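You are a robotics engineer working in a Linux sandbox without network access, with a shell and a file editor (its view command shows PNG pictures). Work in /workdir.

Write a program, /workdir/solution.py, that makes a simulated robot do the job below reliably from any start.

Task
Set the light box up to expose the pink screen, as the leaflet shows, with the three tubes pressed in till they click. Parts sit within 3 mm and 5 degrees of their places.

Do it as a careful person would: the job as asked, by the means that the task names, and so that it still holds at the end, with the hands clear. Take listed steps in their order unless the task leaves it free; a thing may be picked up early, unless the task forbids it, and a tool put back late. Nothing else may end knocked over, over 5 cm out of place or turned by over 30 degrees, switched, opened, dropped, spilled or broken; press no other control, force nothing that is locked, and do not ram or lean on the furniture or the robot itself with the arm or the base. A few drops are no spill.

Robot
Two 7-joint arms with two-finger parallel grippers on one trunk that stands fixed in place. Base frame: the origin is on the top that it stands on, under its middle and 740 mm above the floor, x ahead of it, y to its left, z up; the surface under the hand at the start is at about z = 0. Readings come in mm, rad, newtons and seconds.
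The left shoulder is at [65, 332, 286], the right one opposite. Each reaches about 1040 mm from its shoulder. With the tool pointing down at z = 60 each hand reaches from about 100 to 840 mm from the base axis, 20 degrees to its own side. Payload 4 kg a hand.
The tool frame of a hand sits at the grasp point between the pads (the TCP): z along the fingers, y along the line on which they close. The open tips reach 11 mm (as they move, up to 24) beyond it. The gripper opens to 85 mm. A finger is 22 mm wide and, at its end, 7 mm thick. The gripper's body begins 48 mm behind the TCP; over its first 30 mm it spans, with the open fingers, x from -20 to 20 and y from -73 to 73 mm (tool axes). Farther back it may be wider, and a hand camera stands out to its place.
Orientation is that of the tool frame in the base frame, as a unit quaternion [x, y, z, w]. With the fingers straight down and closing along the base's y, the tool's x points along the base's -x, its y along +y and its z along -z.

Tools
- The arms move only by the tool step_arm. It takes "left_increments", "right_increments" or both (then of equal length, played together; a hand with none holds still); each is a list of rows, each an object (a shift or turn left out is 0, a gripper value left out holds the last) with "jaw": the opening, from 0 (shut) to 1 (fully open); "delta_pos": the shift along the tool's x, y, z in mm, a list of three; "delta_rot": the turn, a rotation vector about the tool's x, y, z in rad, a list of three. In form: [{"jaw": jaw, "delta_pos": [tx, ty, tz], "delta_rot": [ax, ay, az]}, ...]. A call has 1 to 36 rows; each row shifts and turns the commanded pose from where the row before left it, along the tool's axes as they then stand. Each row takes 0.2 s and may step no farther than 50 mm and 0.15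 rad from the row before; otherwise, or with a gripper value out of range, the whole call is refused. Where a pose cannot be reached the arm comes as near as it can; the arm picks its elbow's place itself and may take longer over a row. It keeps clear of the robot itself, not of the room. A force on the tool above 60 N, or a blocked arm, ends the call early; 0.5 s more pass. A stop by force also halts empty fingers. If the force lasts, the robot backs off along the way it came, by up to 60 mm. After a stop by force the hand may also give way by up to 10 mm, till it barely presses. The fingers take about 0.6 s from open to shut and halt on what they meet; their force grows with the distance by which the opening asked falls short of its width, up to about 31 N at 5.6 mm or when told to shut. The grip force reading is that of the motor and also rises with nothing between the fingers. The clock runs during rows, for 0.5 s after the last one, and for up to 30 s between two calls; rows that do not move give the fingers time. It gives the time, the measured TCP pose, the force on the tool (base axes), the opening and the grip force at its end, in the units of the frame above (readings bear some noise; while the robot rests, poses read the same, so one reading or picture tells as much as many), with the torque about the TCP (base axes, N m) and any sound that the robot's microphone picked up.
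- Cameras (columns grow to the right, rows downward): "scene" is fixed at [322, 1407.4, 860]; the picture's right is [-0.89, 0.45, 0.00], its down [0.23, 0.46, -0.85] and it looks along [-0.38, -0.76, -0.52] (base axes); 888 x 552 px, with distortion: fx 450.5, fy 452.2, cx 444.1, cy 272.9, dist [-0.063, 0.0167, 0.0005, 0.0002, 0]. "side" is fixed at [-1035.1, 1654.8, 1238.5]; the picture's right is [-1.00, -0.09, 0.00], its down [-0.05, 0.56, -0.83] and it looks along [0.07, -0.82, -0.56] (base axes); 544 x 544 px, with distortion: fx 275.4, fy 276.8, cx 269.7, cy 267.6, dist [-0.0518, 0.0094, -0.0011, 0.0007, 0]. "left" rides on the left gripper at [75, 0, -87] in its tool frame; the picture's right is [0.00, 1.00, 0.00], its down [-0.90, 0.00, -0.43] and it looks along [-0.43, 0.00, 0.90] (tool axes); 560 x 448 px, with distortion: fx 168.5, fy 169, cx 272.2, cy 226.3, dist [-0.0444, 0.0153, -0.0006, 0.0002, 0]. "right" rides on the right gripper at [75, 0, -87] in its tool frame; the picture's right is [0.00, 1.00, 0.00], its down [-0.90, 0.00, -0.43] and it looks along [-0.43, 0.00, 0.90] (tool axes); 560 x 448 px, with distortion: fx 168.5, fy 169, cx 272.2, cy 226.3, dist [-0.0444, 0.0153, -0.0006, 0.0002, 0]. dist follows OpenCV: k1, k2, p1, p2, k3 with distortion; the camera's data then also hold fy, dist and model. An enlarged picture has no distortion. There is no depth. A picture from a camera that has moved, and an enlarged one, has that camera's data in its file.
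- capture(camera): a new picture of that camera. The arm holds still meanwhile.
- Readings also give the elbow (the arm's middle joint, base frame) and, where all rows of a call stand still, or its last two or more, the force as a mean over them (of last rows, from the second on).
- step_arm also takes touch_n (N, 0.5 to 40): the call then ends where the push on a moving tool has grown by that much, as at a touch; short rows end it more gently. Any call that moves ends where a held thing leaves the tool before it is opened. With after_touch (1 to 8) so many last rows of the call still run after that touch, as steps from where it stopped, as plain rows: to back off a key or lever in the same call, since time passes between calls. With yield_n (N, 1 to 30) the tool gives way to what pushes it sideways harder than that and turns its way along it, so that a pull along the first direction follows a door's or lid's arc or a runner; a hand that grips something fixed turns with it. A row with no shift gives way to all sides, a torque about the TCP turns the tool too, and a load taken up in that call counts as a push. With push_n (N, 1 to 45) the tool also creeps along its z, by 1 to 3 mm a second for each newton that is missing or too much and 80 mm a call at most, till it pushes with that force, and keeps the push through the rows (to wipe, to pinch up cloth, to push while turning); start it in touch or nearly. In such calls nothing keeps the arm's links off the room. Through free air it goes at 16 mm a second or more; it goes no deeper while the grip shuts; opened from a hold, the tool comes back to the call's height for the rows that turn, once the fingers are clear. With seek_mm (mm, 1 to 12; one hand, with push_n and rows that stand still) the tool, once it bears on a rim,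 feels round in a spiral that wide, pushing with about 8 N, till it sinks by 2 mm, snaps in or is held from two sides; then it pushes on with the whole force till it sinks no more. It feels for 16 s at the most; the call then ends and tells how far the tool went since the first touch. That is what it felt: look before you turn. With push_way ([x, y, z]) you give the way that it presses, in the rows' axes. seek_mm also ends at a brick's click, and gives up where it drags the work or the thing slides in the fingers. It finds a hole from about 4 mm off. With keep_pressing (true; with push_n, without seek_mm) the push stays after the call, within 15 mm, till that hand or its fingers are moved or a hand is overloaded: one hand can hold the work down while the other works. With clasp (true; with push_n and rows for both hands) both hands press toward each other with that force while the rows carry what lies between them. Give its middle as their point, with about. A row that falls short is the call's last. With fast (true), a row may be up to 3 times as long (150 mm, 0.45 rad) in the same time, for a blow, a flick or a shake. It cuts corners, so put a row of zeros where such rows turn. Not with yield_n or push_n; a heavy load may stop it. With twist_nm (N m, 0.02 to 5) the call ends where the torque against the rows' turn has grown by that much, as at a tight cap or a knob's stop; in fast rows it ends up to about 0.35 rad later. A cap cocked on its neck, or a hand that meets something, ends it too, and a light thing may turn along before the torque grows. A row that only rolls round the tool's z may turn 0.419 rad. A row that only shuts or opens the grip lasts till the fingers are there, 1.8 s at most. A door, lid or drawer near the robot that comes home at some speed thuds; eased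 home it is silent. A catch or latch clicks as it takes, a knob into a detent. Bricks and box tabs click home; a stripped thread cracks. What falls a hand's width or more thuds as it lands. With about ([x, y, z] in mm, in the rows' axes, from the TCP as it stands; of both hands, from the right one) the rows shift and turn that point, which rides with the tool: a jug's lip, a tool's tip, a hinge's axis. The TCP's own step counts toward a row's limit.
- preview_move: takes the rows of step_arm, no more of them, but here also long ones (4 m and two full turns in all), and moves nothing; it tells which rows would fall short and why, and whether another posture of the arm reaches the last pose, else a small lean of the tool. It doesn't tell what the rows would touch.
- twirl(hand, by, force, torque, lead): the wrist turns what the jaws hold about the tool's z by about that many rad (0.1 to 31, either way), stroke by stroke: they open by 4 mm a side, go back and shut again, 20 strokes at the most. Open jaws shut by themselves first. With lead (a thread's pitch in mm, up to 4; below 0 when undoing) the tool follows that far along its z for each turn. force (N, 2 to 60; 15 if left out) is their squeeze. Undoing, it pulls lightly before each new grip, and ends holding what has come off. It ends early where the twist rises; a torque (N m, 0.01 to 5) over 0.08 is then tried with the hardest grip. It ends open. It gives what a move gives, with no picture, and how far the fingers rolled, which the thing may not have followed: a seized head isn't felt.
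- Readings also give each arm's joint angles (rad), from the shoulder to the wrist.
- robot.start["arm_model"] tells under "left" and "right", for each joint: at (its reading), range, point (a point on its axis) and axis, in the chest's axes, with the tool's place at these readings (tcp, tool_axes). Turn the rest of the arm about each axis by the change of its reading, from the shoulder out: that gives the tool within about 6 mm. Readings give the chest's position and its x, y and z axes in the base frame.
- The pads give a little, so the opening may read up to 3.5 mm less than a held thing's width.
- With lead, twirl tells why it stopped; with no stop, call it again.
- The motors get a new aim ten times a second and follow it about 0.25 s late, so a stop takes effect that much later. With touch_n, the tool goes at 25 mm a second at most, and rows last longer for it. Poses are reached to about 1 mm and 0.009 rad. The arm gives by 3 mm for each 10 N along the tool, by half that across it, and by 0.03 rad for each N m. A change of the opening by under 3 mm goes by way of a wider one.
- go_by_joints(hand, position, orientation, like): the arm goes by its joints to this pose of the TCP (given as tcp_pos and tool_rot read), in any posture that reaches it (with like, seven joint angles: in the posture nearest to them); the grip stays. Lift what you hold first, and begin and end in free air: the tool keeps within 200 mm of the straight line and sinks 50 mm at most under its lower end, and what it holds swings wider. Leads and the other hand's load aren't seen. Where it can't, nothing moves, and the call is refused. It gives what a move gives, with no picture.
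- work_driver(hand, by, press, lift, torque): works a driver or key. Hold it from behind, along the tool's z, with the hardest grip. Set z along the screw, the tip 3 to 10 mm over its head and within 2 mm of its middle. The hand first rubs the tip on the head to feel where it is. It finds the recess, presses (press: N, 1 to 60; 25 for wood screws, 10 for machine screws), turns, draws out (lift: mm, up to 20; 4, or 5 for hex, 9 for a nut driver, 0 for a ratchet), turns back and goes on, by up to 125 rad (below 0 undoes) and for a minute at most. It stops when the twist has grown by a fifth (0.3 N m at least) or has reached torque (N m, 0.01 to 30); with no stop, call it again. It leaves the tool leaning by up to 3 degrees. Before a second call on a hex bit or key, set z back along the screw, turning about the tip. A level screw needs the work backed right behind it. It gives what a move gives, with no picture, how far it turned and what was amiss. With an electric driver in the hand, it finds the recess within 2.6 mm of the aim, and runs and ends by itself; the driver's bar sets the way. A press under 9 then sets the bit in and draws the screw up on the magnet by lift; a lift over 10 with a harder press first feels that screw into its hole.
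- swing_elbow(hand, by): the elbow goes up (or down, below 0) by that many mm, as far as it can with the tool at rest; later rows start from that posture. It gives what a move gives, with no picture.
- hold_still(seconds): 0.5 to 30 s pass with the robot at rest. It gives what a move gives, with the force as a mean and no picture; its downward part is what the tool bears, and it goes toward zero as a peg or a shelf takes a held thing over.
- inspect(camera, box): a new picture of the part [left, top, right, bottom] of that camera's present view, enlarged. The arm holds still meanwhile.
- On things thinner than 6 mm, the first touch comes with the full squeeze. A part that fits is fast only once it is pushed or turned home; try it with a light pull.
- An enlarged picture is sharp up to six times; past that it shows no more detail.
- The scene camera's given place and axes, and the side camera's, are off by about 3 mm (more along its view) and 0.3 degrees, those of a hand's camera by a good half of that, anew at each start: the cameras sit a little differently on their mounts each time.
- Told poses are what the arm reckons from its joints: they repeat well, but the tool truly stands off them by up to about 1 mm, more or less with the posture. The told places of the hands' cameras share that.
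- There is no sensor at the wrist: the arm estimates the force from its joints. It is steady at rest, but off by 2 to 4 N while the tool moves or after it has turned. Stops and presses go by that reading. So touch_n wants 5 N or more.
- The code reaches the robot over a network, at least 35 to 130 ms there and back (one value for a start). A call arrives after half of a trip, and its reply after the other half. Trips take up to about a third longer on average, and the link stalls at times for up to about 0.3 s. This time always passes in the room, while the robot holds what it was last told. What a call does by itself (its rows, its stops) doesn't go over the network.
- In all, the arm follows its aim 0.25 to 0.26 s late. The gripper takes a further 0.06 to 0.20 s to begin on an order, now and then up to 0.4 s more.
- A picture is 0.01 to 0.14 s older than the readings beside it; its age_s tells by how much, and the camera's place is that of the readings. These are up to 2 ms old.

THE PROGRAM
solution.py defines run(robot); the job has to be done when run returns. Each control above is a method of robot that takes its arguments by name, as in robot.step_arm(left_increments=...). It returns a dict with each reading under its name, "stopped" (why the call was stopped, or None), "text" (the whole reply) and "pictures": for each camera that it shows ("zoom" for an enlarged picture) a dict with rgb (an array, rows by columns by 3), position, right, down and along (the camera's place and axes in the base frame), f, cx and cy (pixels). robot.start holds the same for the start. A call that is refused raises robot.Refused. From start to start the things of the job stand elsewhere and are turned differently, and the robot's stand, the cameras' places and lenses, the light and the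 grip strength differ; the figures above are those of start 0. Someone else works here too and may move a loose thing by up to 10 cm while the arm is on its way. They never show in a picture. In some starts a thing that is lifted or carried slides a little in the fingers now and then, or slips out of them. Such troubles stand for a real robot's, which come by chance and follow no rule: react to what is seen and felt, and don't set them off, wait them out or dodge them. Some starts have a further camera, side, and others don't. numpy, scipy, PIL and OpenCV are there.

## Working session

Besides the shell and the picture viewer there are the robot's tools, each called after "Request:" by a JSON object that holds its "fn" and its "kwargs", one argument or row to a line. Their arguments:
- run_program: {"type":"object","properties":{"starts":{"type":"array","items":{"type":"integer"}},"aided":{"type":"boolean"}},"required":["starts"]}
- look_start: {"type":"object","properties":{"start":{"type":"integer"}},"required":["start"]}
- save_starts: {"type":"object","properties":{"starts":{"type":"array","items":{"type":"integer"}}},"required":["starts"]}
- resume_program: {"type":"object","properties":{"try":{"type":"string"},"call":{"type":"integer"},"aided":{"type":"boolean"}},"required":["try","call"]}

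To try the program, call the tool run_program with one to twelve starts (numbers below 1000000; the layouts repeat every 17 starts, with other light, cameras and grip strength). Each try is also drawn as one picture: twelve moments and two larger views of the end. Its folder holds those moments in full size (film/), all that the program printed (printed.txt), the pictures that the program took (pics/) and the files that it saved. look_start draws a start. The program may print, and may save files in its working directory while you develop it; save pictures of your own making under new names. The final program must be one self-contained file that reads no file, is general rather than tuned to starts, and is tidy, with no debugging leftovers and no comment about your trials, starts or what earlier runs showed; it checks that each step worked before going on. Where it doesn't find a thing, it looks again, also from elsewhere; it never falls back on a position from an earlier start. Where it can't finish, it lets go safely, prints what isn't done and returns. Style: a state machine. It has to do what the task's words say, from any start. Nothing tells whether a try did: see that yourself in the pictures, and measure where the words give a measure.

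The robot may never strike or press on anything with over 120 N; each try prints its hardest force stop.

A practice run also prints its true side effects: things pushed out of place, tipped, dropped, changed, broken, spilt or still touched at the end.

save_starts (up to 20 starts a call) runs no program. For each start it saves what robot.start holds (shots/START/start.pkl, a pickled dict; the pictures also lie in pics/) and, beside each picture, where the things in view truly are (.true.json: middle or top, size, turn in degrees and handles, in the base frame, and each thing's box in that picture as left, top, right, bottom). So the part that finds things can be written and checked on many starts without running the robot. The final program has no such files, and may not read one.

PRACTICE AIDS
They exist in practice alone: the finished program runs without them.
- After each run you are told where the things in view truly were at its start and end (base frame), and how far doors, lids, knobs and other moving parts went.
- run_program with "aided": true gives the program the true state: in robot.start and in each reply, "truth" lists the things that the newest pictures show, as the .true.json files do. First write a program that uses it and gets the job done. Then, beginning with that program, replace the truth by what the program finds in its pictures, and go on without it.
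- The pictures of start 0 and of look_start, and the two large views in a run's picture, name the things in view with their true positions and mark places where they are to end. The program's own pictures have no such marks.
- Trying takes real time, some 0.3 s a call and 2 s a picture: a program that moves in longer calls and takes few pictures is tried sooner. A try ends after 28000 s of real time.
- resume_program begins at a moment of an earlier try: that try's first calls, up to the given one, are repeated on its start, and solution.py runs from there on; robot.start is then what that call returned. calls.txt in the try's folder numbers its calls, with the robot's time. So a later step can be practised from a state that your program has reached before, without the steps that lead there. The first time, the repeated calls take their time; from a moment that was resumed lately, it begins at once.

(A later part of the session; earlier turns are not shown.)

```bash
cd /workdir; sed -n 150,275p runs/019_start2/log.txt | cut -c1-210
```

```text
  207.4 r step 1 [317.3, -135.6, 74.8] F[-2.2, -0.3, -2.2] w15.1 q3=-0.6 q7=0.4 e653 
  208.2 r step 1 [317.5, -135.0, 73.2] F[-2.2, -1.5, -1.3] w15.1 q3=-0.6 q7=0.4 e652 
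  208.9 r step 1 [317.1, -136.4, 75.1] F[-0.5, 1.5, -2.2] w15.1 q3=-0.6 q7=0.4 e653 
  209.7 r step 1 [317.4, -134.9, 73.7] F[-1.5, 0.1, -1.8] w15.1 q3=-0.6 q7=0.4 e651 
   fit#47 held v[33, 34] tube [ 317.4 -134.6   56. ] yaw -89.9 tilt 0.6 sc 0.74 d [ 0.  -0.   0.4] [-0.  -0.4 -0.2]
   fit#48 held v[33, 34] tube [ 317.4 -135.9   57.4] yaw -89.8 tilt 2.1 sc 0.77 d [ 1.3 -0.   1.9] [-0.  -1.8 -0.1]
   fit#49 align v[33, 34] light box [ 361.1 -134.9   -0. ] yaw -90.0 tilt 0.2 sc 0.80 d [0.1 0.1 0.4] [ 0.4 -0.2 -0.1]
  211.8 r step 1 [317.6, -135.3, 73.8] F[-2.1, 1.1, -2.0] w15.1 q3=-0.6 q7=0.4 e652 
== seat tube cpu 21
  214.7 r step 11 T14 [317.1, -134.8, 48.8] F[1.6, -0.8, 2.1] w15.1 q3=-0.5 q7=0.3 e641 TOUCH heard: snap
   fit#50 held v[35] tube [ 317.1 -133.3   31. ] yaw -89.9 tilt -0.3 sc 0.65 d [-1.1  0.   0.1] [-0.   0.9 -0. ]
   fit#51 held v[35] tube [ 317.1 -133.2   32. ] yaw -89.9 tilt -0.1 sc 0.65 d [-1.1  0.   1.1] [-0.   0.8 -0. ]
   misfit [1.5 1.  0.5]
== release tube cpu 21
  217.5 r step 2J [317.1, -134.9, 48.8] F[0.6, -1.3, 0.7] w23.8 q3=-0.5 q7=0.3 e641  heard: pop
== press tube cpu 21
  218.7 r step 2J [317.1, -135.0, 48.9] F[0.0, -2.1, 1.8] w15.1 q3=-0.5 q7=0.3 e641  heard: snap
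  219.8 r step 3 [317.1, -135.1, 48.9] F[-1.7, -3.5, 17.8] w15.1 q3=-0.5 q7=0.3 e641 
== release tube cpu 21
  220.6 r step 1 [317.3, -134.9, 51.3] F[0.2, -1.6, 1.4] w15.1 q3=-0.5 q7=0.3 e643  heard: pop
  221.8 r step 2J [316.8, -134.9, 51.9] F[0.6, -1.5, 0.7] w24.1 q3=-0.5 q7=0.3 e643 
== press tube cpu 21
  223.0 r step 2J [316.8, -134.9, 51.9] F[0.5, -1.4, 0.7] w15.1 q3=-0.5 q7=0.3 e643 
  224.3 r step 4 [316.8, -135.2, 52.1] F[-2.1, -4.3, 23.0] w15.1 q3=-0.5 q7=0.3 e643  heard: snap
== release tube cpu 21
  225.1 r step 1 [317.0, -134.8, 54.7] F[1.1, -1.9, 0.3] w15.1 q3=-0.5 q7=0.3 e645  heard: pop
  226.3 r step 2J [317.0, -135.1, 55.5] F[0.1, -1.4, -0.1] w24.1 q3=-0.5 q7=0.3 e645 
== press tube cpu 21
  227.7 r step 2J [316.5, -135.8, 55.3] F[-0.4, -2.4, 0.0] w14.0 q3=-0.5 q7=0.3 e645 
  229.2 r step 5 [316.8, -135.7, 55.4] F[-3.7, -5.3, 26.4] w14.0 q3=-0.5 q7=0.3 e645  heard: snap
== release tube cpu 21
  230.0 r step 1 [317.8, -134.8, 59.8] F[0.1, -1.6, -0.2] w14.0 q3=-0.5 q7=0.3 e647  heard: pop
  231.2 r step 2J [317.8, -135.8, 59.7] F[1.0, -1.7, -0.4] w24.1 q3=-0.5 q7=0.4 e646 
== press tube cpu 21
  232.6 r step 2J [317.7, -135.5, 61.5] F[-0.2, -1.8, 5.0] w0.0 q3=-0.5 q7=0.4 e647  heard: snap
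  234.3 r step 6 [317.6, -135.4, 61.2] F[-3.6, -5.1, 32.8] w0.0 q3=-0.5 q7=0.4 e647 
== release tube cpu 21
  235.6 r step 1 [317.2, -135.6, 63.4] F[0.5, -1.2, 0.2] w0.0 q3=-0.5 q7=0.4 e648 stopped in row 1 (right hand): the held thing left the tool; the commanded pose is now the measured one
!! TROUBLE stopped in row 1 (right hand): the held thing left the tool; the commanded pose is now the measured one
== recover tube cpu 21
  238.0 r step 4 [317.1, -136.5, 87.4] F[1.8, -2.8, -0.4] w0.0 q3=-0.6 q7=0.4 e659 
  239.0 r step 2 [317.1, -137.7, 133.4] F[0.7, -1.2, -1.1] w0.0 q3=-0.7 q7=0.6 e677 
== survey tube cpu 21
  240.6 r step 5 [317.2, -140.5, 250.0] F[1.1, -2.0, -0.4] w0.0 q3=-0.9 q7=0.8 e703 
  242.2 r step 2J [317.2, -140.5, 249.6] F[0.8, -1.3, -0.3] w85.3 q3=-0.9 q7=0.8 e702 
  252.2 r go_b 0 [290.2, -80.4, 289.6] F[1.2, -1.4, 0.0] w85.3 q3=-0.1 q7=-2.4 e704 
  255.9 r go_b 0 [289.8, -280.1, 289.9] F[1.9, 0.5, -0.9] w85.3 q3=0.0 q7=-1.8 e702 
  260.1 r go_b 0 [289.8, -480.0, 290.0] F[0.8, -0.7, -0.4] w85.3 q3=0.0 q7=-1.0 e706 
  265.4 r go_b 0 [200.2, -189.7, 290.1] F[2.0, -0.7, 1.5] w85.3 q3=-0.0 q7=-0.8 e694 
  273.8 r go_b 0 [79.7, -544.9, 339.6] F[1.9, 0.6, 2.0] w85.3 q3=0.1 q7=1.5 e696 
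  285.6 l go_b 0 [289.8, 80.0, 289.6] F[0.1, 2.3, 1.2] w85.3 q3=-0.1 q7=-2.4 e704 
  289.4 l go_b 0 [289.8, 279.7, 290.3] F[1.3, 0.0, 0.2] w85.3 q3=0.0 q7=-1.8 e702 
  293.6 l go_b 0 [289.6, 480.4, 289.7] F[-0.3, 1.6, 0.9] w85.3 q3=0.1 q7=-1.0 e706 
  298.8 l go_b 0 [199.8, 190.0, 290.4] F[2.0, -0.2, 0.3] w85.3 q3=-0.0 q7=-0.8 e694 
   search#52 light box v36-43:  [ 360.9 -134.6    0.5] yaw -89.9 tilt 0.6 sc 0.75
   search#53 leaflet v36-43:  [ 654.8 -129.4    0. ] yaw -90.4 tilt 0.0 sc 0.54 |  [448.8 226.    0. ] yaw -90.9 tilt 0.0 sc 0.39
   search#54 film glass v36-43:  [432.5 153.1   8.8] yaw -91.2 tilt 0.2 sc 0.54 |  [ 373.1 -124.3   10.3] yaw -89.7 tilt 0.7 sc 0.35
   search#55 screen v36-43:  [ 437.2 -419.2    8.1] yaw 90.1 tilt 0.3 sc 0.80
   search#56 pad v36-43:  [ 152.9 -165.5    2.4] yaw 70.2 tilt 3.1 sc 0.61
   search#57 tube v36-43:  [ 317.4 -134.5   24.1] yaw 89.8 tilt -0.1 sc 0.64
   search#58 ring v36-43:  [ 247.9 -358.5    8.9] yaw 0.0 tilt 0.9 sc 0.71 |  [ 205.6 -445.5    8.2] yaw -0.2 tilt 25.1 sc 0.69 |  [436.  -65.5   1.2] yaw 0.1 tilt 5.4 sc 0.29
   search#59 tube board v36-43:  [367.3 154.5  -0.1] yaw -91.3 tilt 0.0 sc 0.47 |  [ 361.7 -414.5   -0.2] yaw -90.0 tilt 0.0 sc 0.36
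   search#60 pad board v36-43:  [ 361.6 -419.3   -0.2] yaw -89.9 tilt 0.0 sc 0.53 |  [367.4 159.7  -0.2] yaw -91.2 tilt 0.0 sc 0.40
== choose tube cpu 34
   plan tube [ 317.4 -134.5   24.1] yaw 89.8 tilt -0.1 sc 0.64 left cost 1.5 at [ 0.   0.  -5.2] lean 0 open 22.0  [ 317.2 -134.6   30.9]
== approach tube cpu 34
  314.3 l step 2J [199.9, 190.1, 290.2] F[0.7, -0.1, 0.4] w21.6 q3=-0.0 q7=-0.8 e694 
  318.5 l go_b 0 [262.1, -134.3, 249.8] F[-0.9, 2.0, 0.9] w21.6 q3=-0.0 q7=0.4 e652 
  319.9 l step 4 [262.3, -134.4, 163.0] F[0.3, 3.6, 1.3] w21.6 q3=-0.0 q7=0.4 e634 
   search#61 tube v44-44:  [ 317.8 -136.8   27.1] yaw 89.4 tilt -1.7 sc 0.61
  323.2 l step 5 [317.2, -134.6, 87.7] F[0.8, 1.4, 1.5] w21.6 q3=-0.0 q7=0.5 e594 
   search#62 tube v45-46:  [ 317.  -134.8   27.2] yaw 90.0 tilt 2.2 sc 0.76
   search#63 tube v44-46:  [ 317.1 -135.4   29. ] yaw 90.0 tilt 1.1 sc 0.69
== grip tube cpu 36
  326.5 l step 1 [316.9, -136.8, 79.4] F[-0.6, 1.9, 0.6] w21.6 q3=-0.0 q7=0.5 e587 
  329.3 l step 11 T6 [317.6, -135.7, 47.5] F[0.7, -0.8, 1.5] w21.6 q3=-0.0 q7=0.5 e572 
  330.7 l step 2J [317.3, -135.6, 47.2] F[-0.5, -0.6, 1.6] w15.1 q3=-0.0 q7=0.5 e573 
  332.2 l step 5 [317.3, -136.0, 78.3] F[0.4, -0.8, -1.0] w15.1 q3=-0.0 q7=0.5 e587  heard: pop
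== carry tube cpu 36
   fit#64 held v[47] tube [ 317.4 -135.6   59.5] yaw 90.0 tilt 1.6 sc 0.70 d [ 0.  -0.  -0.1] [ 0.  -0.5 -0. ]
   fit#65 held v[47] tube [ 317.3 -135.7   61.2] yaw 90.1 tilt 2.8 sc 0.74 d [ 0.  -0.   1.6] [ 0.  -1.8  0. ]
  334.3 l step 1 [317.0, -134.1, 92.0] F[0.6, 0.2, 0.9] w15.1 q3=-0.0 q7=0.5 e596 
== align tube cpu 36
   fit#66 held v[48] tube [ 317.3 -134.5   73.8] yaw 89.9 tilt 0.1 sc 0.74 d [-0.  -0.   0.1] [ 0.  -0.   0.1]
   fit#67 held v[48] tube [ 317.3 -134.5   73.9] yaw 89.9 tilt 0.2 sc 0.74 d [-0.  -0.   0.2] [ 0.  -0.1  0.1]
   fit#68 align v[48] light box [ 361.1 -135.2   -0.4] yaw -90.0 tilt 0.4 sc 0.77 d [ 0.6  0.2 -0.9] [ 0.2  0.2 -0.2]
  336.3 l step 1 [317.3, -135.1, 74.4] F[-0.3, 0.0, 0.2] w15.1 q3=-0.0 q7=0.5 e588 
   fit#69 held v[49, 50] tube [ 317.  -135.3   56. ] yaw 89.9 tilt 0.2 sc 0.69 d [ 0.1  0.  -0.1] [ 0.  -0.  -0.1]
   fit#70 held v[49, 50] tube [ 317.  -135.2   58.4] yaw 89.9 tilt 1.9 sc 0.75 d [0.1 0.1 2.3] [ 0.  -1.8 -0. ]
   fit#71 align v[49, 50] light box [ 360.6 -135.    -0.5] yaw -89.9 tilt 0.2 sc 0.79 d [-0.1 -0.4 -0.1] [0.4 0.1 0.1]
  338.4 l step 1 [316.5, -134.1, 71.1] F[0.2, -0.6, -0.9] w15.1 q3=-0.1 q7=0.5 e593 
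  339.2 l step 1 [316.4, -135.0, 71.6] F[0.3, 0.0, 0.1] w15.1 q3=-0.0 q7=0.5 e592 
   fit#72 held v[51, 52] tube [ 316.7 -135.2   56. ] yaw 89.9 tilt 0.4 sc 0.75 d [0.1 0.  0.1] [ 0.  -0.1  0.1]
   fit#73 held v[51, 52] tube [ 316.7 -135.2   56.4] yaw 89.9 tilt 0.7 sc 0.75 d [0.  0.  0.5] [ 0.  -0.4  0.1]
   fit#74 align v[51, 52] light box [ 360.7 -135.    -0.6] yaw -89.8 tilt 0.3 sc 0.80 d [ 0.   0.  -0.1] [ 0.2 -0.   0.1]
  341.4 l step 1 [316.5, -134.3, 70.4] F[0.5, 0.6, -0.2] w15.1 q3=-0.1 q7=0.5 e592 
== seat tube cpu 36
  344.5 l step 11 T14 [317.1, -135.1, 47.3] F[0.8, -0.9, 1.6] w15.1 q3=-0.0 q7=0.5 e580 TOUCH heard: snap
   fit#75 held v[53] tube [ 317.2 -134.9   31.5] yaw 90.3 tilt 0.5 sc 0.65 d [ 0.6 -0.1 -0.1] [0.  0.1 0. ]
   fit#76 held v[53] tube [ 317.2 -135.1   29.5] yaw 90.3 tilt 2.7 sc 0.72 d [ 0.4 -0.1 -2. ] [ 0. -2.  0.]
   misfit [0.7 0.4 2.5]
== release tube cpu 37
  346.5 l step 1 [317.1, -135.1, 47.3] F[0.9, -1.8, -1.2] w15.1 q3=-0.0 q7=0.5 e580 
  347.6 l step 2J [317.2, -135.2, 48.4] F[1.3, 0.0, 1.2] w24.8 q3=-0.0 q7=0.5 e580  heard: pop
== press tube cpu 37
  349.0 l step 2J [316.9, -134.8, 48.4] F[1.6, 1.8, 1.6] w15.1 q3=-0.1 q7=0.5 e580  heard: snap
  350.2 l step 3 [316.9, -134.8, 48.4] F[0.1, 4.8, 12.1] w15.1 q3=-0.1 q7=0.5 e580 
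== release tube cpu 37
  351.0 l step 1 [316.9, -134.8, 48.4] F[1.6, 1.6, 3.5] w15.1 q3=-0.1 q7=0.5 e580 
  352.4 l step 2J [316.8, -134.5, 47.1] F[1.9, -0.2, 1.4] w24.1 q3=-0.1 q7=0.5 e580 
== check tube cpu 37
  353.7 l step 4 [316.5, -133.9, 71.3] F[1.5, -0.6, 0.9] w24.1 q3=-0.1 q7=0.5 e592 
  354.7 l step 2 [316.5, -131.8, 117.6] F[-0.5, -0.8, 0.6] w24.1 q3=-0.1 q7=0.5 e612 
  356.3 l step 2J [316.3, -132.1, 117.7] F[0.1, -0.9, 1.2] w85.3 q3=-0.1 q7=0.5 e613 
   fit#77 check v[54, 55] light box [ 361.  -135.1   -1. ] yaw -89.9 tilt 0.2 sc 0.78 d [ 0.1  0.3 -0.4] [-0.1 -0.1 -0.1]
   fit#78 check v[54, 55] tube [ 317.  -135.1   27. ] yaw 90.3 tilt 2.2 sc 0.69 d [-0.   0.2 -2.6] [-0.   0.3  0. ]
!! TROUBLE the tube does not sit right
== recover tube cpu 37
  360.1 l step 4 [316.5, -131.2, 142.0] F[0.2, -0.5, 0.3] w85.3 q3=-0.1 q7=0.5 e621 
  361.1 l step 2 [316.0, -129.5, 187.4] F[0.9, -0.5, 0.4] w85.3 q3=-0.1 q7=0.5 e635 
== survey tube cpu 37
  362.2 l step 3 [315.9, -127.2, 250.4] F[1.2, -0.8, 0.0] w85.3 q3=-0.1 q7=0.5 e649 
  371.2 l go_b 0 [420.2, -40.8, 290.0] F[0.6, -1.1, 1.0] w85.3 q3=0.0 q7=-2.4 e653 
  374.2 l go_b 0 [420.1, 160.5, 290.7] F[1.2, -0.4, 1.5] w85.3 q3=0.1 q7=-2.0 e695 
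  377.6 l go_b 0 [419.6, 360.2, 289.6] F[1.2, -1.5, 0.7] w85.3 q3=0.0 q7=-1.5 e702 
  381.7 l go_b 0 [330.1, 69.5, 290.2] F[1.9, -2.0, 0.6] w85.3 q3=-0.0 q7=-0.8 e699 
```

View /workdir/runs/019_start2/film.png

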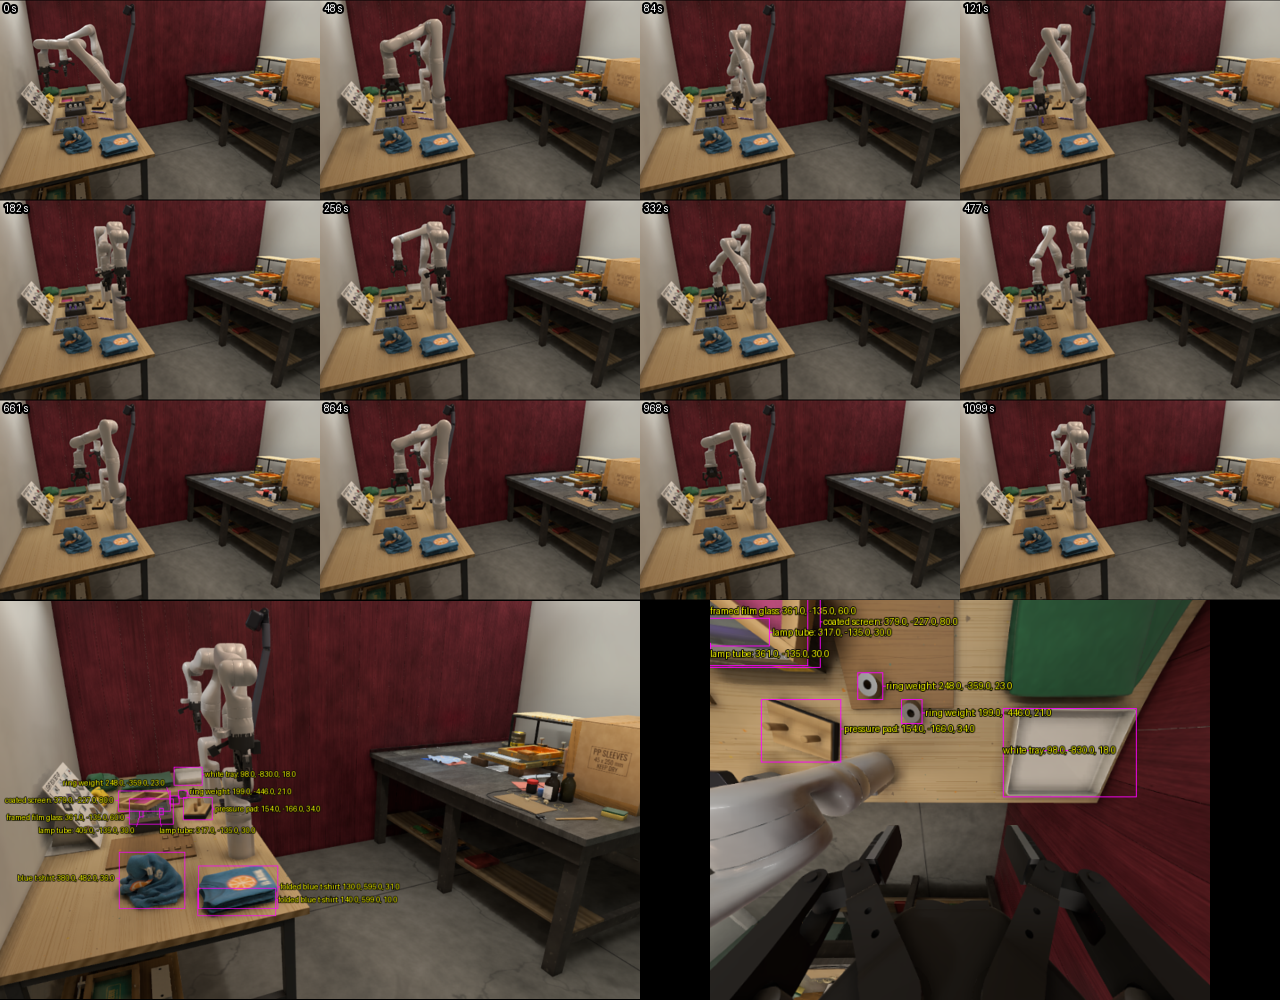

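```bash
cd /workdir; grep -n -B3 "left the tool" runs/01[6-9]*/log.txt | grep -v "fit#\|search#" | cut -c1-190; echo; sed -n 1,215p runs/019_start10/log.txt | grep -v "go_b\|held v" | cut -c1-170
```

```text
runs/017_start4/log.txt-138-== carry tube cpu 26
runs/017_start4/log.txt:141:  216.0 r step 21 [192.8, 339.6, 113.6] F[0.5, 1.2, -1.4] w0.0 q3=-0.3 q7=0.5 e501 stopped in row 6 (right hand): the held thing left the tool; the commanded pose
runs/017_start4/log.txt:142:!! TROUBLE stopped in row 6 (right hand): the held thing left the tool; the commanded pose is now the measured one
--
runs/017_start4/log.txt-308-== carry screen cpu 53
runs/017_start4/log.txt:311:  477.1 r step 22 [447.8, -215.3, 125.1] F[0.5, 1.1, -2.3] w0.0 q3=-0.6 q7=-0.3 e649 stopped in row 9 (right hand): the held thing left the tool; the commanded po
runs/017_start4/log.txt:312:!! TROUBLE stopped in row 9 (right hand): the held thing left the tool; the commanded pose is now the measured one
--
runs/019_start13/log.txt-368-  509.7 r step 1 [286.0, -496.8, 61.8] F[-2.7, 2.9, 1.2] w58.5 q3=-0.1 q7=-0.5 e649 
runs/019_start13/log.txt-369-  512.4 r step 11 T6 [285.6, -488.6, 30.6] F[0.6, -1.4, -2.1] w58.5 q3=-0.1 q7=-0.5 e631 
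runs/019_start13/log.txt-370-  514.1 r step 2J [286.0, -488.6, 31.0] F[-0.1, 0.3, -1.0] w39.8 q3=-0.1 q7=-0.5 e631 
runs/019_start13/log.txt:371:  516.4 r step 5 [285.7, -488.3, 61.3] F[0.2, -1.5, -1.4] w0.0 q3=-0.0 q7=-0.5 e650 stopped in row 5 (right hand): the held thing left the tool; the commanded po
runs/019_start13/log.txt:372:!! TROUBLE stopped in row 5 (right hand): the held thing left the tool; the commanded pose is now the measured one
--
runs/019_start2/log.txt-184-  232.6 r step 2J [317.7, -135.5, 61.5] F[-0.2, -1.8, 5.0] w0.0 q3=-0.5 q7=0.4 e647  heard: snap
runs/019_start2/log.txt-185-  234.3 r step 6 [317.6, -135.4, 61.2] F[-3.6, -5.1, 32.8] w0.0 q3=-0.5 q7=0.4 e647 
runs/019_start2/log.txt-186-== release tube cpu 21
runs/019_start2/log.txt:187:  235.6 r step 1 [317.2, -135.6, 63.4] F[0.5, -1.2, 0.2] w0.0 q3=-0.5 q7=0.4 e648 stopped in row 1 (right hand): the held thing left the tool; the commanded pose 
runs/019_start2/log.txt:188:!! TROUBLE stopped in row 1 (right hand): the held thing left the tool; the commanded pose is now the measured one
--
runs/019_start2/log.txt-432-== carry screen cpu 61
runs/019_start2/log.txt:435:  592.6 r step 34 [322.9, -182.5, 127.7] F[0.4, 0.5, -1.6] w0.0 q3=-0.7 q7=0.1 e680 stopped in row 30 (right hand): the held thing left the tool; the commanded po
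runs/019_start2/log.txt:436:!! TROUBLE stopped in row 30 (right hand): the held thing left the tool; the commanded pose is now the measured one
--
runs/019_start6/log.txt-281-  373.6 l step 1 [424.1, -47.0, 75.4] F[-2.1, 0.1, 1.7] w36.5 q3=-0.0 q7=-0.2 e591 
runs/019_start6/log.txt-282-  376.3 l step 11 T6 [424.1, -46.5, 43.3] F[0.5, 0.3, -0.5] w36.5 q3=-0.0 q7=-0.2 e576 
runs/019_start6/log.txt-283-  377.5 l step 2J [424.0, -46.3, 44.1] F[1.9, 0.5, -1.6] w19.9 q3=-0.0 q7=-0.2 e577 
runs/019_start6/log.txt:284:  379.4 l step 5 [424.2, -46.8, 73.7] F[1.1, 1.3, -2.3] w0.0 q3=-0.0 q7=-0.2 e591 stopped in row 5 (left hand): the held thing left the tool; the commanded pose i
runs/019_start6/log.txt:285:!! TROUBLE stopped in row 5 (left hand): the held thing left the tool; the commanded pose is now the measured one

== survey  cpu 0
   search#0 light box v0-7:  [360.4 165.6  -0.2] yaw -89.9 tilt 0.2 sc 0.73
   search#1 leaflet v0-7:  [648.8 172.8   0. ] yaw -89.8 tilt 0.0 sc 0.54
   search#2 film glass v0-7:  [498.  480.1   8.4] yaw -178.8 tilt 0.2 sc 0.66 |  [360.  164.7   1.3] yaw 90.0 tilt 0.9 sc 0.30
   search#3 screen v0-7:  [ 441.9 -161.4    7. ] yaw 84.5 tilt 0.3 sc 0.79
   search#4 pad v0-7:  [238.4 -86.7   6.6] yaw 19.2 tilt 2.1 sc 0.58
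   search#5 tube v0-7:  [375.5 308.2  11.1] yaw -0.9 tilt -3.0 sc 0.65 |  [268.2 455.   21.5] yaw 89.6 tilt 0.4 sc 0.59 |  [181.3 462.6  13.8] yaw 122.2 tilt -3.7 sc 0.55
   search#6 ring v0-7:  [  47.8 -188.5   -0.4] yaw -0.0 tilt 0.8 sc 0.74 |  [181.2  72.3  -0.6] yaw -0.0 tilt 0.3 sc 0.62
   search#7 tube board v0-7:  [361.  454.1  -0.1] yaw -90.0 tilt 0.0 sc 0.40 |  [ 366.4 -159.1   -0.1] yaw -95.5 tilt 0.0 sc 0.33
   search#8 pad board v0-7:  [ 366.9 -154.5   -0.2] yaw -95.4 tilt 0.0 sc 0.60 |  [ 401.5 -157.8   -0.2] yaw -95.4 tilt 0.0 sc 0.35
== choose  cpu 14
   plan tube [268.2 455.   21.5] yaw 89.6 tilt 0.4 sc 0.59 left cost 1.2 at [-0.6  0.  -3. ] lean 12 open 31  [360.4 165.5  29.8]
== approach tube cpu 19
  90.0 l step 2J [259.9, 130.0, 289.8] F[6.4, 0.3, 1.9] w30.7 q3=-0.2 q7=-0.8 e706 
  95.5 l step 4 [323.9, 482.4, 159.4] F[4.0, -0.9, 1.4] w30.7 q3=0.0 q7=-0.7 e688 
   search#9 tube v8-8:  [268.7 455.3  22.8] yaw 90.3 tilt -0.3 sc 0.68
  98.8 l step 5 [267.5, 468.9, 85.2] F[5.3, -0.9, 2.2] w30.7 q3=0.0 q7=-0.6 e675 
   search#10 tube v9-10:  [268.9 454.7  22.2] yaw 90.1 tilt -0.4 sc 0.73
   search#11 tube v8-10:  [268.9 455.4  23.1] yaw 90.1 tilt 0.0 sc 0.73
== grip tube cpu 20
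  102.2 l step 1 [269.2, 466.1, 75.1] F[4.5, -0.2, 2.7] w30.7 q3=-0.0 q7=-0.5 e669 
  105.0 l step 11 T6 [269.4, 459.7, 44.1] F[-0.8, -0.1, 0.8] w30.7 q3=-0.1 q7=-0.5 e651 
  106.2 l step 2J [269.3, 459.6, 44.1] F[-0.9, 0.0, 0.8] w15.2 q3=-0.1 q7=-0.5 e651 
  107.8 l step 5 [269.1, 459.5, 74.3] F[-0.2, -1.0, -2.2] w15.2 q3=-0.0 q7=-0.6 e670 
== carry tube cpu 20
  117.4 l step 36 [324.1, 282.4, 98.4] F[0.1, 2.9, -1.2] w15.2 q3=-0.6 q7=0.3 e666 
  120.9 l step 14 [361.0, 161.5, 92.9] F[-0.5, 1.0, -1.4] w15.2 q3=-0.6 q7=0.3 e634 
  121.7 l step 1 [360.6, 161.7, 95.1] F[-0.5, 0.7, -2.3] w15.2 q3=-0.6 q7=0.3 e636 
== align tube cpu 21
   fit#16 align v[12] light box [360.5 165.6  -0.7] yaw -90.0 tilt 0.2 sc 0.80 d [-0.   0.1 -0.5] [ 0. -0. -0.]
  123.8 l step 1 [359.7, 161.3, 77.1] F[-0.3, 1.7, -1.4] w15.2 q3=-0.6 q7=0.3 e628 
  124.6 l step 1 [361.5, 161.2, 77.1] F[-0.6, 1.3, -1.7] w15.2 q3=-0.6 q7=0.3 e628 
  125.4 l step 1 [360.5, 160.8, 76.9] F[-0.2, 1.8, -1.8] w15.2 q3=-0.6 q7=0.3 e628 
   fit#19 align v[13, 14] light box [360.7 165.7  -0.9] yaw -90.0 tilt 0.2 sc 0.81 d [-0.   0.2 -0.2] [ 0. -0. -0.]
  127.7 l step 1 [360.6, 160.6, 78.1] F[-0.3, 2.1, -2.4] w15.2 q3=-0.6 q7=0.3 e628 
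== seat tube cpu 21
  130.5 l step 11 T14 [360.7, 160.8, 51.3] F[-1.1, -1.8, 11.9] w15.2 q3=-0.6 q7=0.2 e615  heard: snap
  133.8 l step 7 [360.5, 162.7, 87.5] F[0.6, -1.4, 0.7] w15.2 q3=-0.7 q7=0.3 e633  heard: pop
   misfit [0.4 5.  4.3]
== align tube cpu 21
   fit#24 align v[16] light box [360.9 165.5  -0.8] yaw -90.0 tilt 0.2 sc 0.79 d [0.1 0.2 0.1] [ 0.  0. -0.]
  135.9 l step 1 [360.4, 158.6, 82.7] F[-1.2, -2.4, 1.6] w15.2 q3=-0.6 q7=0.2 e621 
  136.7 l step 1 [361.1, 158.7, 82.5] F[-1.1, -2.7, 2.1] w15.2 q3=-0.6 q7=0.2 e622 
  137.5 l step 1 [360.0, 158.4, 81.9] F[-1.1, -2.7, 2.6] w15.2 q3=-0.6 q7=0.2 e623 
  138.3 l step 1 [361.0, 158.9, 81.7] F[-1.0, -2.3, 2.4] w15.2 q3=-0.6 q7=0.2 e621 
   fit#27 align v[17, 18] light box [360.5 165.9  -0.8] yaw -89.9 tilt 0.1 sc 0.79 d [-0.3 -0.4 -0. ] [ 0.  -0.2  0.1]
  140.6 l step 1 [361.1, 159.0, 83.3] F[-1.0, -2.4, 1.0] w15.2 q3=-0.6 q7=0.2 e623 
  141.4 l step 1 [359.9, 159.2, 81.9] F[-1.0, -2.2, 0.8] w15.2 q3=-0.6 q7=0.2 e623 
  142.2 l step 1 [360.3, 158.9, 83.2] F[-1.2, -2.3, 1.4] w15.2 q3=-0.6 q7=0.2 e623 
  143.0 l step 1 [360.0, 159.1, 81.4] F[-0.8, -2.3, 2.7] w15.2 q3=-0.6 q7=0.2 e623 
== seat tube cpu 21
  145.6 l step 10 T14 [360.9, 158.9, 52.1] F[0.4, -0.4, 0.1] w15.2 q3=-0.6 q7=0.2 e607 
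  148.9 l step 7 [360.4, 159.2, 92.7] F[-0.6, 0.2, -3.5] w15.2 q3=-0.6 q7=0.3 e629 
   misfit [0.8 4.4 1.8]
== align tube cpu 21
   fit#32 align v[20] light box [360.6 165.9  -0.9] yaw -90.0 tilt 0.2 sc 0.79 d [-0.   0.1 -0.1] [ 0.1 -0.  -0.1]
  151.0 l step 1 [361.0, 160.3, 77.9] F[0.5, -0.2, -1.6] w15.2 q3=-0.6 q7=0.3 e625 
   fit#35 align v[21, 22] light box [360.7 165.8  -0.7] yaw -89.9 tilt 0.2 sc 0.78 d [0.1 0.1 0.2] [-0.1  0.2  0. ]
  153.2 l step 1 [359.9, 160.3, 77.8] F[0.1, 0.4, -2.1] w15.2 q3=-0.6 q7=0.3 e626 
  154.1 l step 1 [361.1, 160.6, 78.9] F[-1.0, -0.1, -2.4] w15.2 q3=-0.6 q7=0.3 e627 
  154.9 l step 1 [360.1, 159.8, 77.6] F[-0.6, 0.2, -2.0] w15.2 q3=-0.6 q7=0.3 e625 
  155.7 l step 1 [360.8, 160.7, 78.6] F[-0.2, -0.2, -2.3] w15.2 q3=-0.6 q7=0.3 e627 
== seat tube cpu 21
  158.5 l step 11 T14 [360.9, 160.5, 51.4] F[-0.6, 1.2, 12.8] w15.2 q3=-0.6 q7=0.2 e611  heard: snap
  161.8 l step 7 [361.1, 160.9, 87.5] F[0.6, 0.8, -0.4] w15.2 q3=-0.6 q7=0.3 e631  heard: pop
   misfit [0.4 5.1 4.3]
== align tube cpu 21
   fit#40 align v[24] light box [360.5 165.8  -1. ] yaw -90.0 tilt 0.3 sc 0.79 d [-0.  -0.2 -0.3] [ 0.   0.  -0.1]
  164.0 l step 1 [360.4, 158.3, 82.5] F[1.1, 1.8, 0.1] w15.2 q3=-0.6 q7=0.2 e621 
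  164.8 l step 1 [360.5, 158.5, 81.6] F[2.1, 0.7, 0.6] w15.2 q3=-0.6 q7=0.2 e620 
   fit#43 align v[25, 26] light box [360.6 165.7  -0.6] yaw -89.9 tilt 0.2 sc 0.78 d [0.1 0.  0.4] [ 0.1 -0.1  0.1]
  167.0 l step 1 [360.5, 160.7, 78.0] F[2.2, 0.9, 0.6] w15.2 q3=-0.6 q7=0.3 e628 
  167.8 l step 1 [360.6, 160.7, 78.2] F[2.0, 0.9, 0.0] w15.2 q3=-0.6 q7=0.3 e627 
   fit#46 align v[27, 28] light box [360.3 165.6  -1. ] yaw -89.8 tilt 0.1 sc 0.80 d [ 0.1 -0.2 -0.4] [-0.1  0.   0.1]
  170.1 l step 1 [360.0, 160.5, 78.4] F[2.2, 1.0, -0.7] w15.2 q3=-0.6 q7=0.3 e627 
== seat tube cpu 22
  172.9 l step 11 T14 [360.6, 160.4, 51.1] F[-1.8, 1.6, 11.9] w15.2 q3=-0.6 q7=0.2 e614  heard: snap
   misfit [0.5 1.2 0.8]
== release tube cpu 22
  175.0 l step 1 [360.6, 160.4, 51.1] F[0.3, 0.0, -2.9] w15.2 q3=-0.6 q7=0.2 e614 
  176.6 l step 2J [360.6, 160.4, 51.0] F[-2.9, -0.3, 1.3] w24.5 q3=-0.6 q7=0.2 e614  heard: pop
== press tube cpu 22
  178.2 l step 2J [360.6, 160.6, 51.1] F[-2.7, 0.6, 1.5] w15.2 q3=-0.6 q7=0.2 e614  heard: snap
  180.0 l step 6 [360.5, 160.5, 51.1] F[-3.7, 3.2, 21.1] w15.2 q3=-0.6 q7=0.2 e614 
== release tube cpu 22
  180.8 l step 1 [360.5, 160.6, 51.1] F[0.2, 1.1, -1.9] w15.2 q3=-0.6 q7=0.2 e614 
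  182.4 l step 2J [360.5, 160.6, 51.0] F[-2.0, -0.6, 0.8] w24.5 q3=-0.6 q7=0.2 e614 
== check tube cpu 22
  183.8 l step 4 [360.3, 155.5, 76.4] F[-0.7, 0.5, -0.4] w24.5 q3=-0.6 q7=0.3 e627 
  184.8 l step 2 [359.4, 145.0, 121.9] F[-1.7, -0.7, -0.8] w24.5 q3=-0.7 q7=0.3 e646 
  186.4 l step 2J [359.6, 145.9, 121.4] F[-1.5, -0.9, -0.3] w85.2 q3=-0.7 q7=0.3 e645 
   fit#49 check v[30, 31] light box [360.5 165.9  -1.1] yaw -90.0 tilt 0.1 sc 0.75 d [-0.3  0.2 -0.1] [-0.1 -0.1 -0.2]
   fit#50 check v[30, 31] tube [360.8 166.   27.6] yaw -89.6 tilt -1.2 sc 0.66 d [-0.1  0.2 -0.2] [0.  1.2 0.1]
   misfit [0.6 1.4 1.4]
== choose tube cpu 22
   plan tube [181.3 462.6  13.8] yaw 122.2 tilt -3.7 sc 0.55 left cost 2.9 at [-0.6  0.6 -2.9] lean 17 open 31  [404.6 165.9  28.8]
== approach tube cpu 25
  192.8 l step 2J [359.6, 145.9, 121.4] F[-1.5, -1.0, -0.6] w31.6 q3=-0.7 q7=0.3 e645 
  194.8 l step 6 [358.9, 119.3, 250.4] F[-2.3, -0.3, 0.3] w31.6 q3=-0.8 q7=0.5 e677 
  201.5 l step 5 [233.7, 535.1, 135.5] F[-2.0, -0.3, 0.7] w31.3 q3=-0.0 q7=-1.0 e673 
   search#51 tube v32-32:  [177.2 460.9  13.1] yaw 122.6 tilt -4.6 sc 0.67
  204.8 l step 5 [183.9, 484.6, 75.0] F[-0.6, 0.5, -1.2] w31.6 q3=-0.0 q7=-0.9 e663 
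   search#52 tube v33-34:  [178.6 460.7  13.4] yaw 122.8 tilt -4.9 sc 0.71
   search#53 tube v32-34:  [178.2 463.   15. ] yaw 122.2 tilt -3.1 sc 0.64
== grip tube cpu 27
  208.5 l step 1 [180.0, 479.8, 64.8] F[-1.5, 1.2, 0.7] w31.6 q3=-0.0 q7=-0.8 e658 
  211.3 l step 11 T6 [178.3, 469.9, 34.4] F[-1.3, -1.9, -0.6] w31.6 q3=-0.0 q7=-0.8 e638 
  212.7 l step 2J [178.2, 469.9, 34.5] F[-1.5, -1.8, -0.2] w15.2 q3=-0.0 q7=-0.8 e638 
  214.3 l step 5 [179.3, 469.8, 65.0] F[-1.7, -2.1, -1.4] w15.2 q3=-0.0 q7=-0.8 e661 
== carry tube cpu 27
  224.0 l step 36 [471.2, 243.4, 93.8] F[3.3, 1.2, 0.1] w15.2 q3=-0.5 q7=-0.7 e597 
  228.8 l step 20 [404.7, 160.4, 95.7] F[0.4, -0.7, -0.8] w15.2 q3=-0.9 q7=0.3 e604 
== align tube cpu 28
   fit#58 align v[36] light box [360.6 165.6  -1. ] yaw -90.0 tilt 0.2 sc 0.77 d [0.3 0.1 0.1] [-0.1  0.1  0. ]
  230.8 l step 1 [406.0, 157.8, 76.4] F[0.3, -1.6, 0.7] w15.2 q3=-0.8 q7=0.2 e589 
   fit#61 align v[37, 38] light box [360.5 166.6  -0.8] yaw -90.1 tilt 0.6 sc 0.76 d [-1.  -0.2  0.1] [-0.4  0.1 -0.1]
  233.1 l step 1 [405.8, 158.3, 76.0] F[-0.1, -1.6, 0.2] w15.2 q3=-0.8 q7=0.2 e588 
  233.9 l step 1 [405.2, 158.8, 76.7] F[0.1, -1.5, -0.9] w15.2 q3=-0.8 q7=0.2 e589 
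  234.7 l step 1 [405.7, 159.0, 74.9] F[0.1, -1.4, -0.7] w15.2 q3=-0.8 q7=0.2 e588 
  235.5 l step 1 [404.9, 158.9, 76.0] F[0.4, -1.7, -1.1] w15.2 q3=-0.8 q7=0.2 e587 
== seat tube cpu 28
  238.4 l step 11 T14 [405.0, 158.2, 54.2] F[-0.7, 0.1, 2.7] w15.2 q3=-0.8 q7=0.2 e577 TOUCH heard: snap
   misfit [1.3 0.3 0.3]
== release tube cpu 28
  240.4 l step 1 [405.4, 158.8, 56.2] F[-2.1, -0.4, 1.2] w15.2 q3=-0.8 q7=0.2 e578  heard: pop
  241.6 l step 2J [405.3, 158.8, 56.1] F[-0.9, -0.3, 1.5] w24.5 q3=-0.8 q7=0.2 e578 
== press tube cpu 28
  243.1 l step 2J [405.3, 158.8, 56.0] F[-1.1, 0.2, 2.0] w14.9 q3=-0.8 q7=0.2 e578 
  244.3 l step 3 [405.0, 158.5, 56.0] F[-3.5, 2.7, 16.0] w14.9 q3=-0.8 q7=0.2 e578  heard: snap
== release tube cpu 28
  245.1 l step 1 [405.0, 158.6, 56.1] F[0.0, 0.5, -0.6] w14.9 q3=-0.8 q7=0.2 e579 
  246.3 l step 2J [405.1, 158.4, 57.3] F[-0.3, 0.7, 1.5] w23.6 q3=-0.8 q7=0.2 e579 
== check tube cpu 28
  247.7 l step 4 [405.5, 152.9, 80.5] F[-0.4, 0.1, -0.4] w23.6 q3=-0.8 q7=0.3 e591 
  248.7 l step 2 [405.8, 141.3, 125.4] F[0.2, -0.2, -1.5] w23.6 q3=-0.8 q7=0.3 e610 
  250.3 l step 2J [405.4, 141.6, 125.8] F[0.1, -0.1, -1.0] w85.2 q3=-0.8 q7=0.3 e610 
   fit#64 check v[40, 41] light box [360.4 165.7  -1. ] yaw -89.9 tilt 0.5 sc 0.70 d [ 0.9 -0.  -0.1] [ 0.1 -0.1  0.2]
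   fit#65 check v[40, 41] tube [404.7 165.   29.1] yaw -90.1 tilt -0.4 sc 0.66 d [ 0.6  0.2 -2. ] [-0.   0.5 -0.3]
   misfit [1.5 0.4 0.2]
== choose tube cpu 28
== push tube cpu 34
  260.8 l step 2J [405.4, 141.6, 125.7] F[-0.3, -0.1, -1.0] w0.0 q3=-0.8 q7=0.3 e610 
  262.6 l step 6 [406.9, 111.6, 249.6] F[0.8, 1.3, -0.7] w0.0 q3=-0.9 q7=0.4 e642 
  267.9 l step 4 [410.8, 307.8, 152.0] F[0.5, -0.8, 1.3] w0.0 q3=-0.0 q7=1.5 e685 
   search#66 tube v42-42:  [375.5 308.2   7.7] yaw -1.5 tilt -0.2 sc 0.61 |  [355.  166.5  11. ] yaw 90.8 tilt -0.8 sc 0.42
  271.4 l step 5 [466.0, 306.5, 77.2] F[-0.4, -0.2, 1.9] w0.0 q3=-0.0 q7=1.5 e643 
   search#67 tube v43-44:  [344.6 188.9  11.8] yaw 90.4 tilt -1.1 sc 0.38 |  [374.8 315.7  10.1] yaw 0.6 tilt -1.0 sc 0.29
== choose tube cpu 36
== push tube cpu 44
!! TROUBLE no way to get at the tube
== recover tube cpu 44
  283.1 l step 2J [466.0, 306.5, 77.2] F[-0.3, 0.5, 1.6] w9.9 q3=-0.0 q7=1.5 e643 
  284.5 l step 4 [465.5, 306.2, 101.0] F[0.2, -0.5, -0.3] w9.9 q3=-0.0 q7=1.5 e653 
  285.5 l step 2 [465.2, 306.8, 147.4] F[0.1, 0.1, -0.2] w9.9 q3=-0.0 q7=1.5 e670 
== survey tube cpu 44
  287.1 l step 5 [464.6, 307.1, 249.9] F[-1.0, 0.9, 0.9] w9.9 q3=-0.0 q7=1.5 e690 
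  288.8 l step 2J [464.7, 307.0, 249.6] F[-0.9, 1.1, 1.0] w85.2 q3=-0.0 q7=1.5 e690 
```

```bash
cd /workdir; python dev/show.py 019_2 69:1 70:1 75 76; sed -n 1,60p runs/019_start10/log.txt | grep "held v" | cut -c1-150
```

```text
(1120, 384, 3)
   fit#12 held v[11] tube [269.1 455.3  52.5] yaw 90.1 tilt -0.4 sc 0.61 d [ 0.   0.1 -0.6] [ 0.   0.4 -0. ]
   fit#13 held v[11] tube [269.1 455.1  52.1] yaw 90.1 tilt -0.7 sc 0.61 d [-0.2  0.  -1. ] [ 0.   0.7 -0. ]
   fit#14 held v[12] tube [360.7 165.9  73. ] yaw -89.8 tilt -0.2 sc 0.74 d [-0.3 -0.  -0.3] [-0.   0.2 -0.1]
   fit#15 held v[12] tube [360.7 166.4  72.4] yaw -89.9 tilt -0.6 sc 0.75 d [-0.8 -0.  -1. ] [-0.   0.6 -0.1]
   fit#17 held v[13, 14] tube [360.5 165.5  54.3] yaw -89.9 tilt -0.4 sc 0.76 d [-0.3 -0.  -0.6] [-0.   0.2 -0. ]
   fit#18 held v[13, 14] tube [360.5 165.6  54.1] yaw -89.9 tilt -0.5 sc 0.77 d [-0.5 -0.  -0.9] [-0.   0.3 -0. ]
   fit#20 held v[15] tube [360.8 165.6  28.6] yaw -89.8 tilt -0.4 sc 0.63 d [-0.2 -0.  -0.1] [-0.   0.2 -0. ]
   fit#21 held v[15] tube [360.8 165.2  24. ] yaw -89.8 tilt 4.2 sc 0.70 d [ 0.2 -0.  -4.7] [ 0.  -4.3 -0. ]
   fit#22 held v[16] tube [360.7 167.3  59.9] yaw -89.9 tilt 4.1 sc 0.62 d [-0.4  0.  -0.1] [0.  0.2 0.1]
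```

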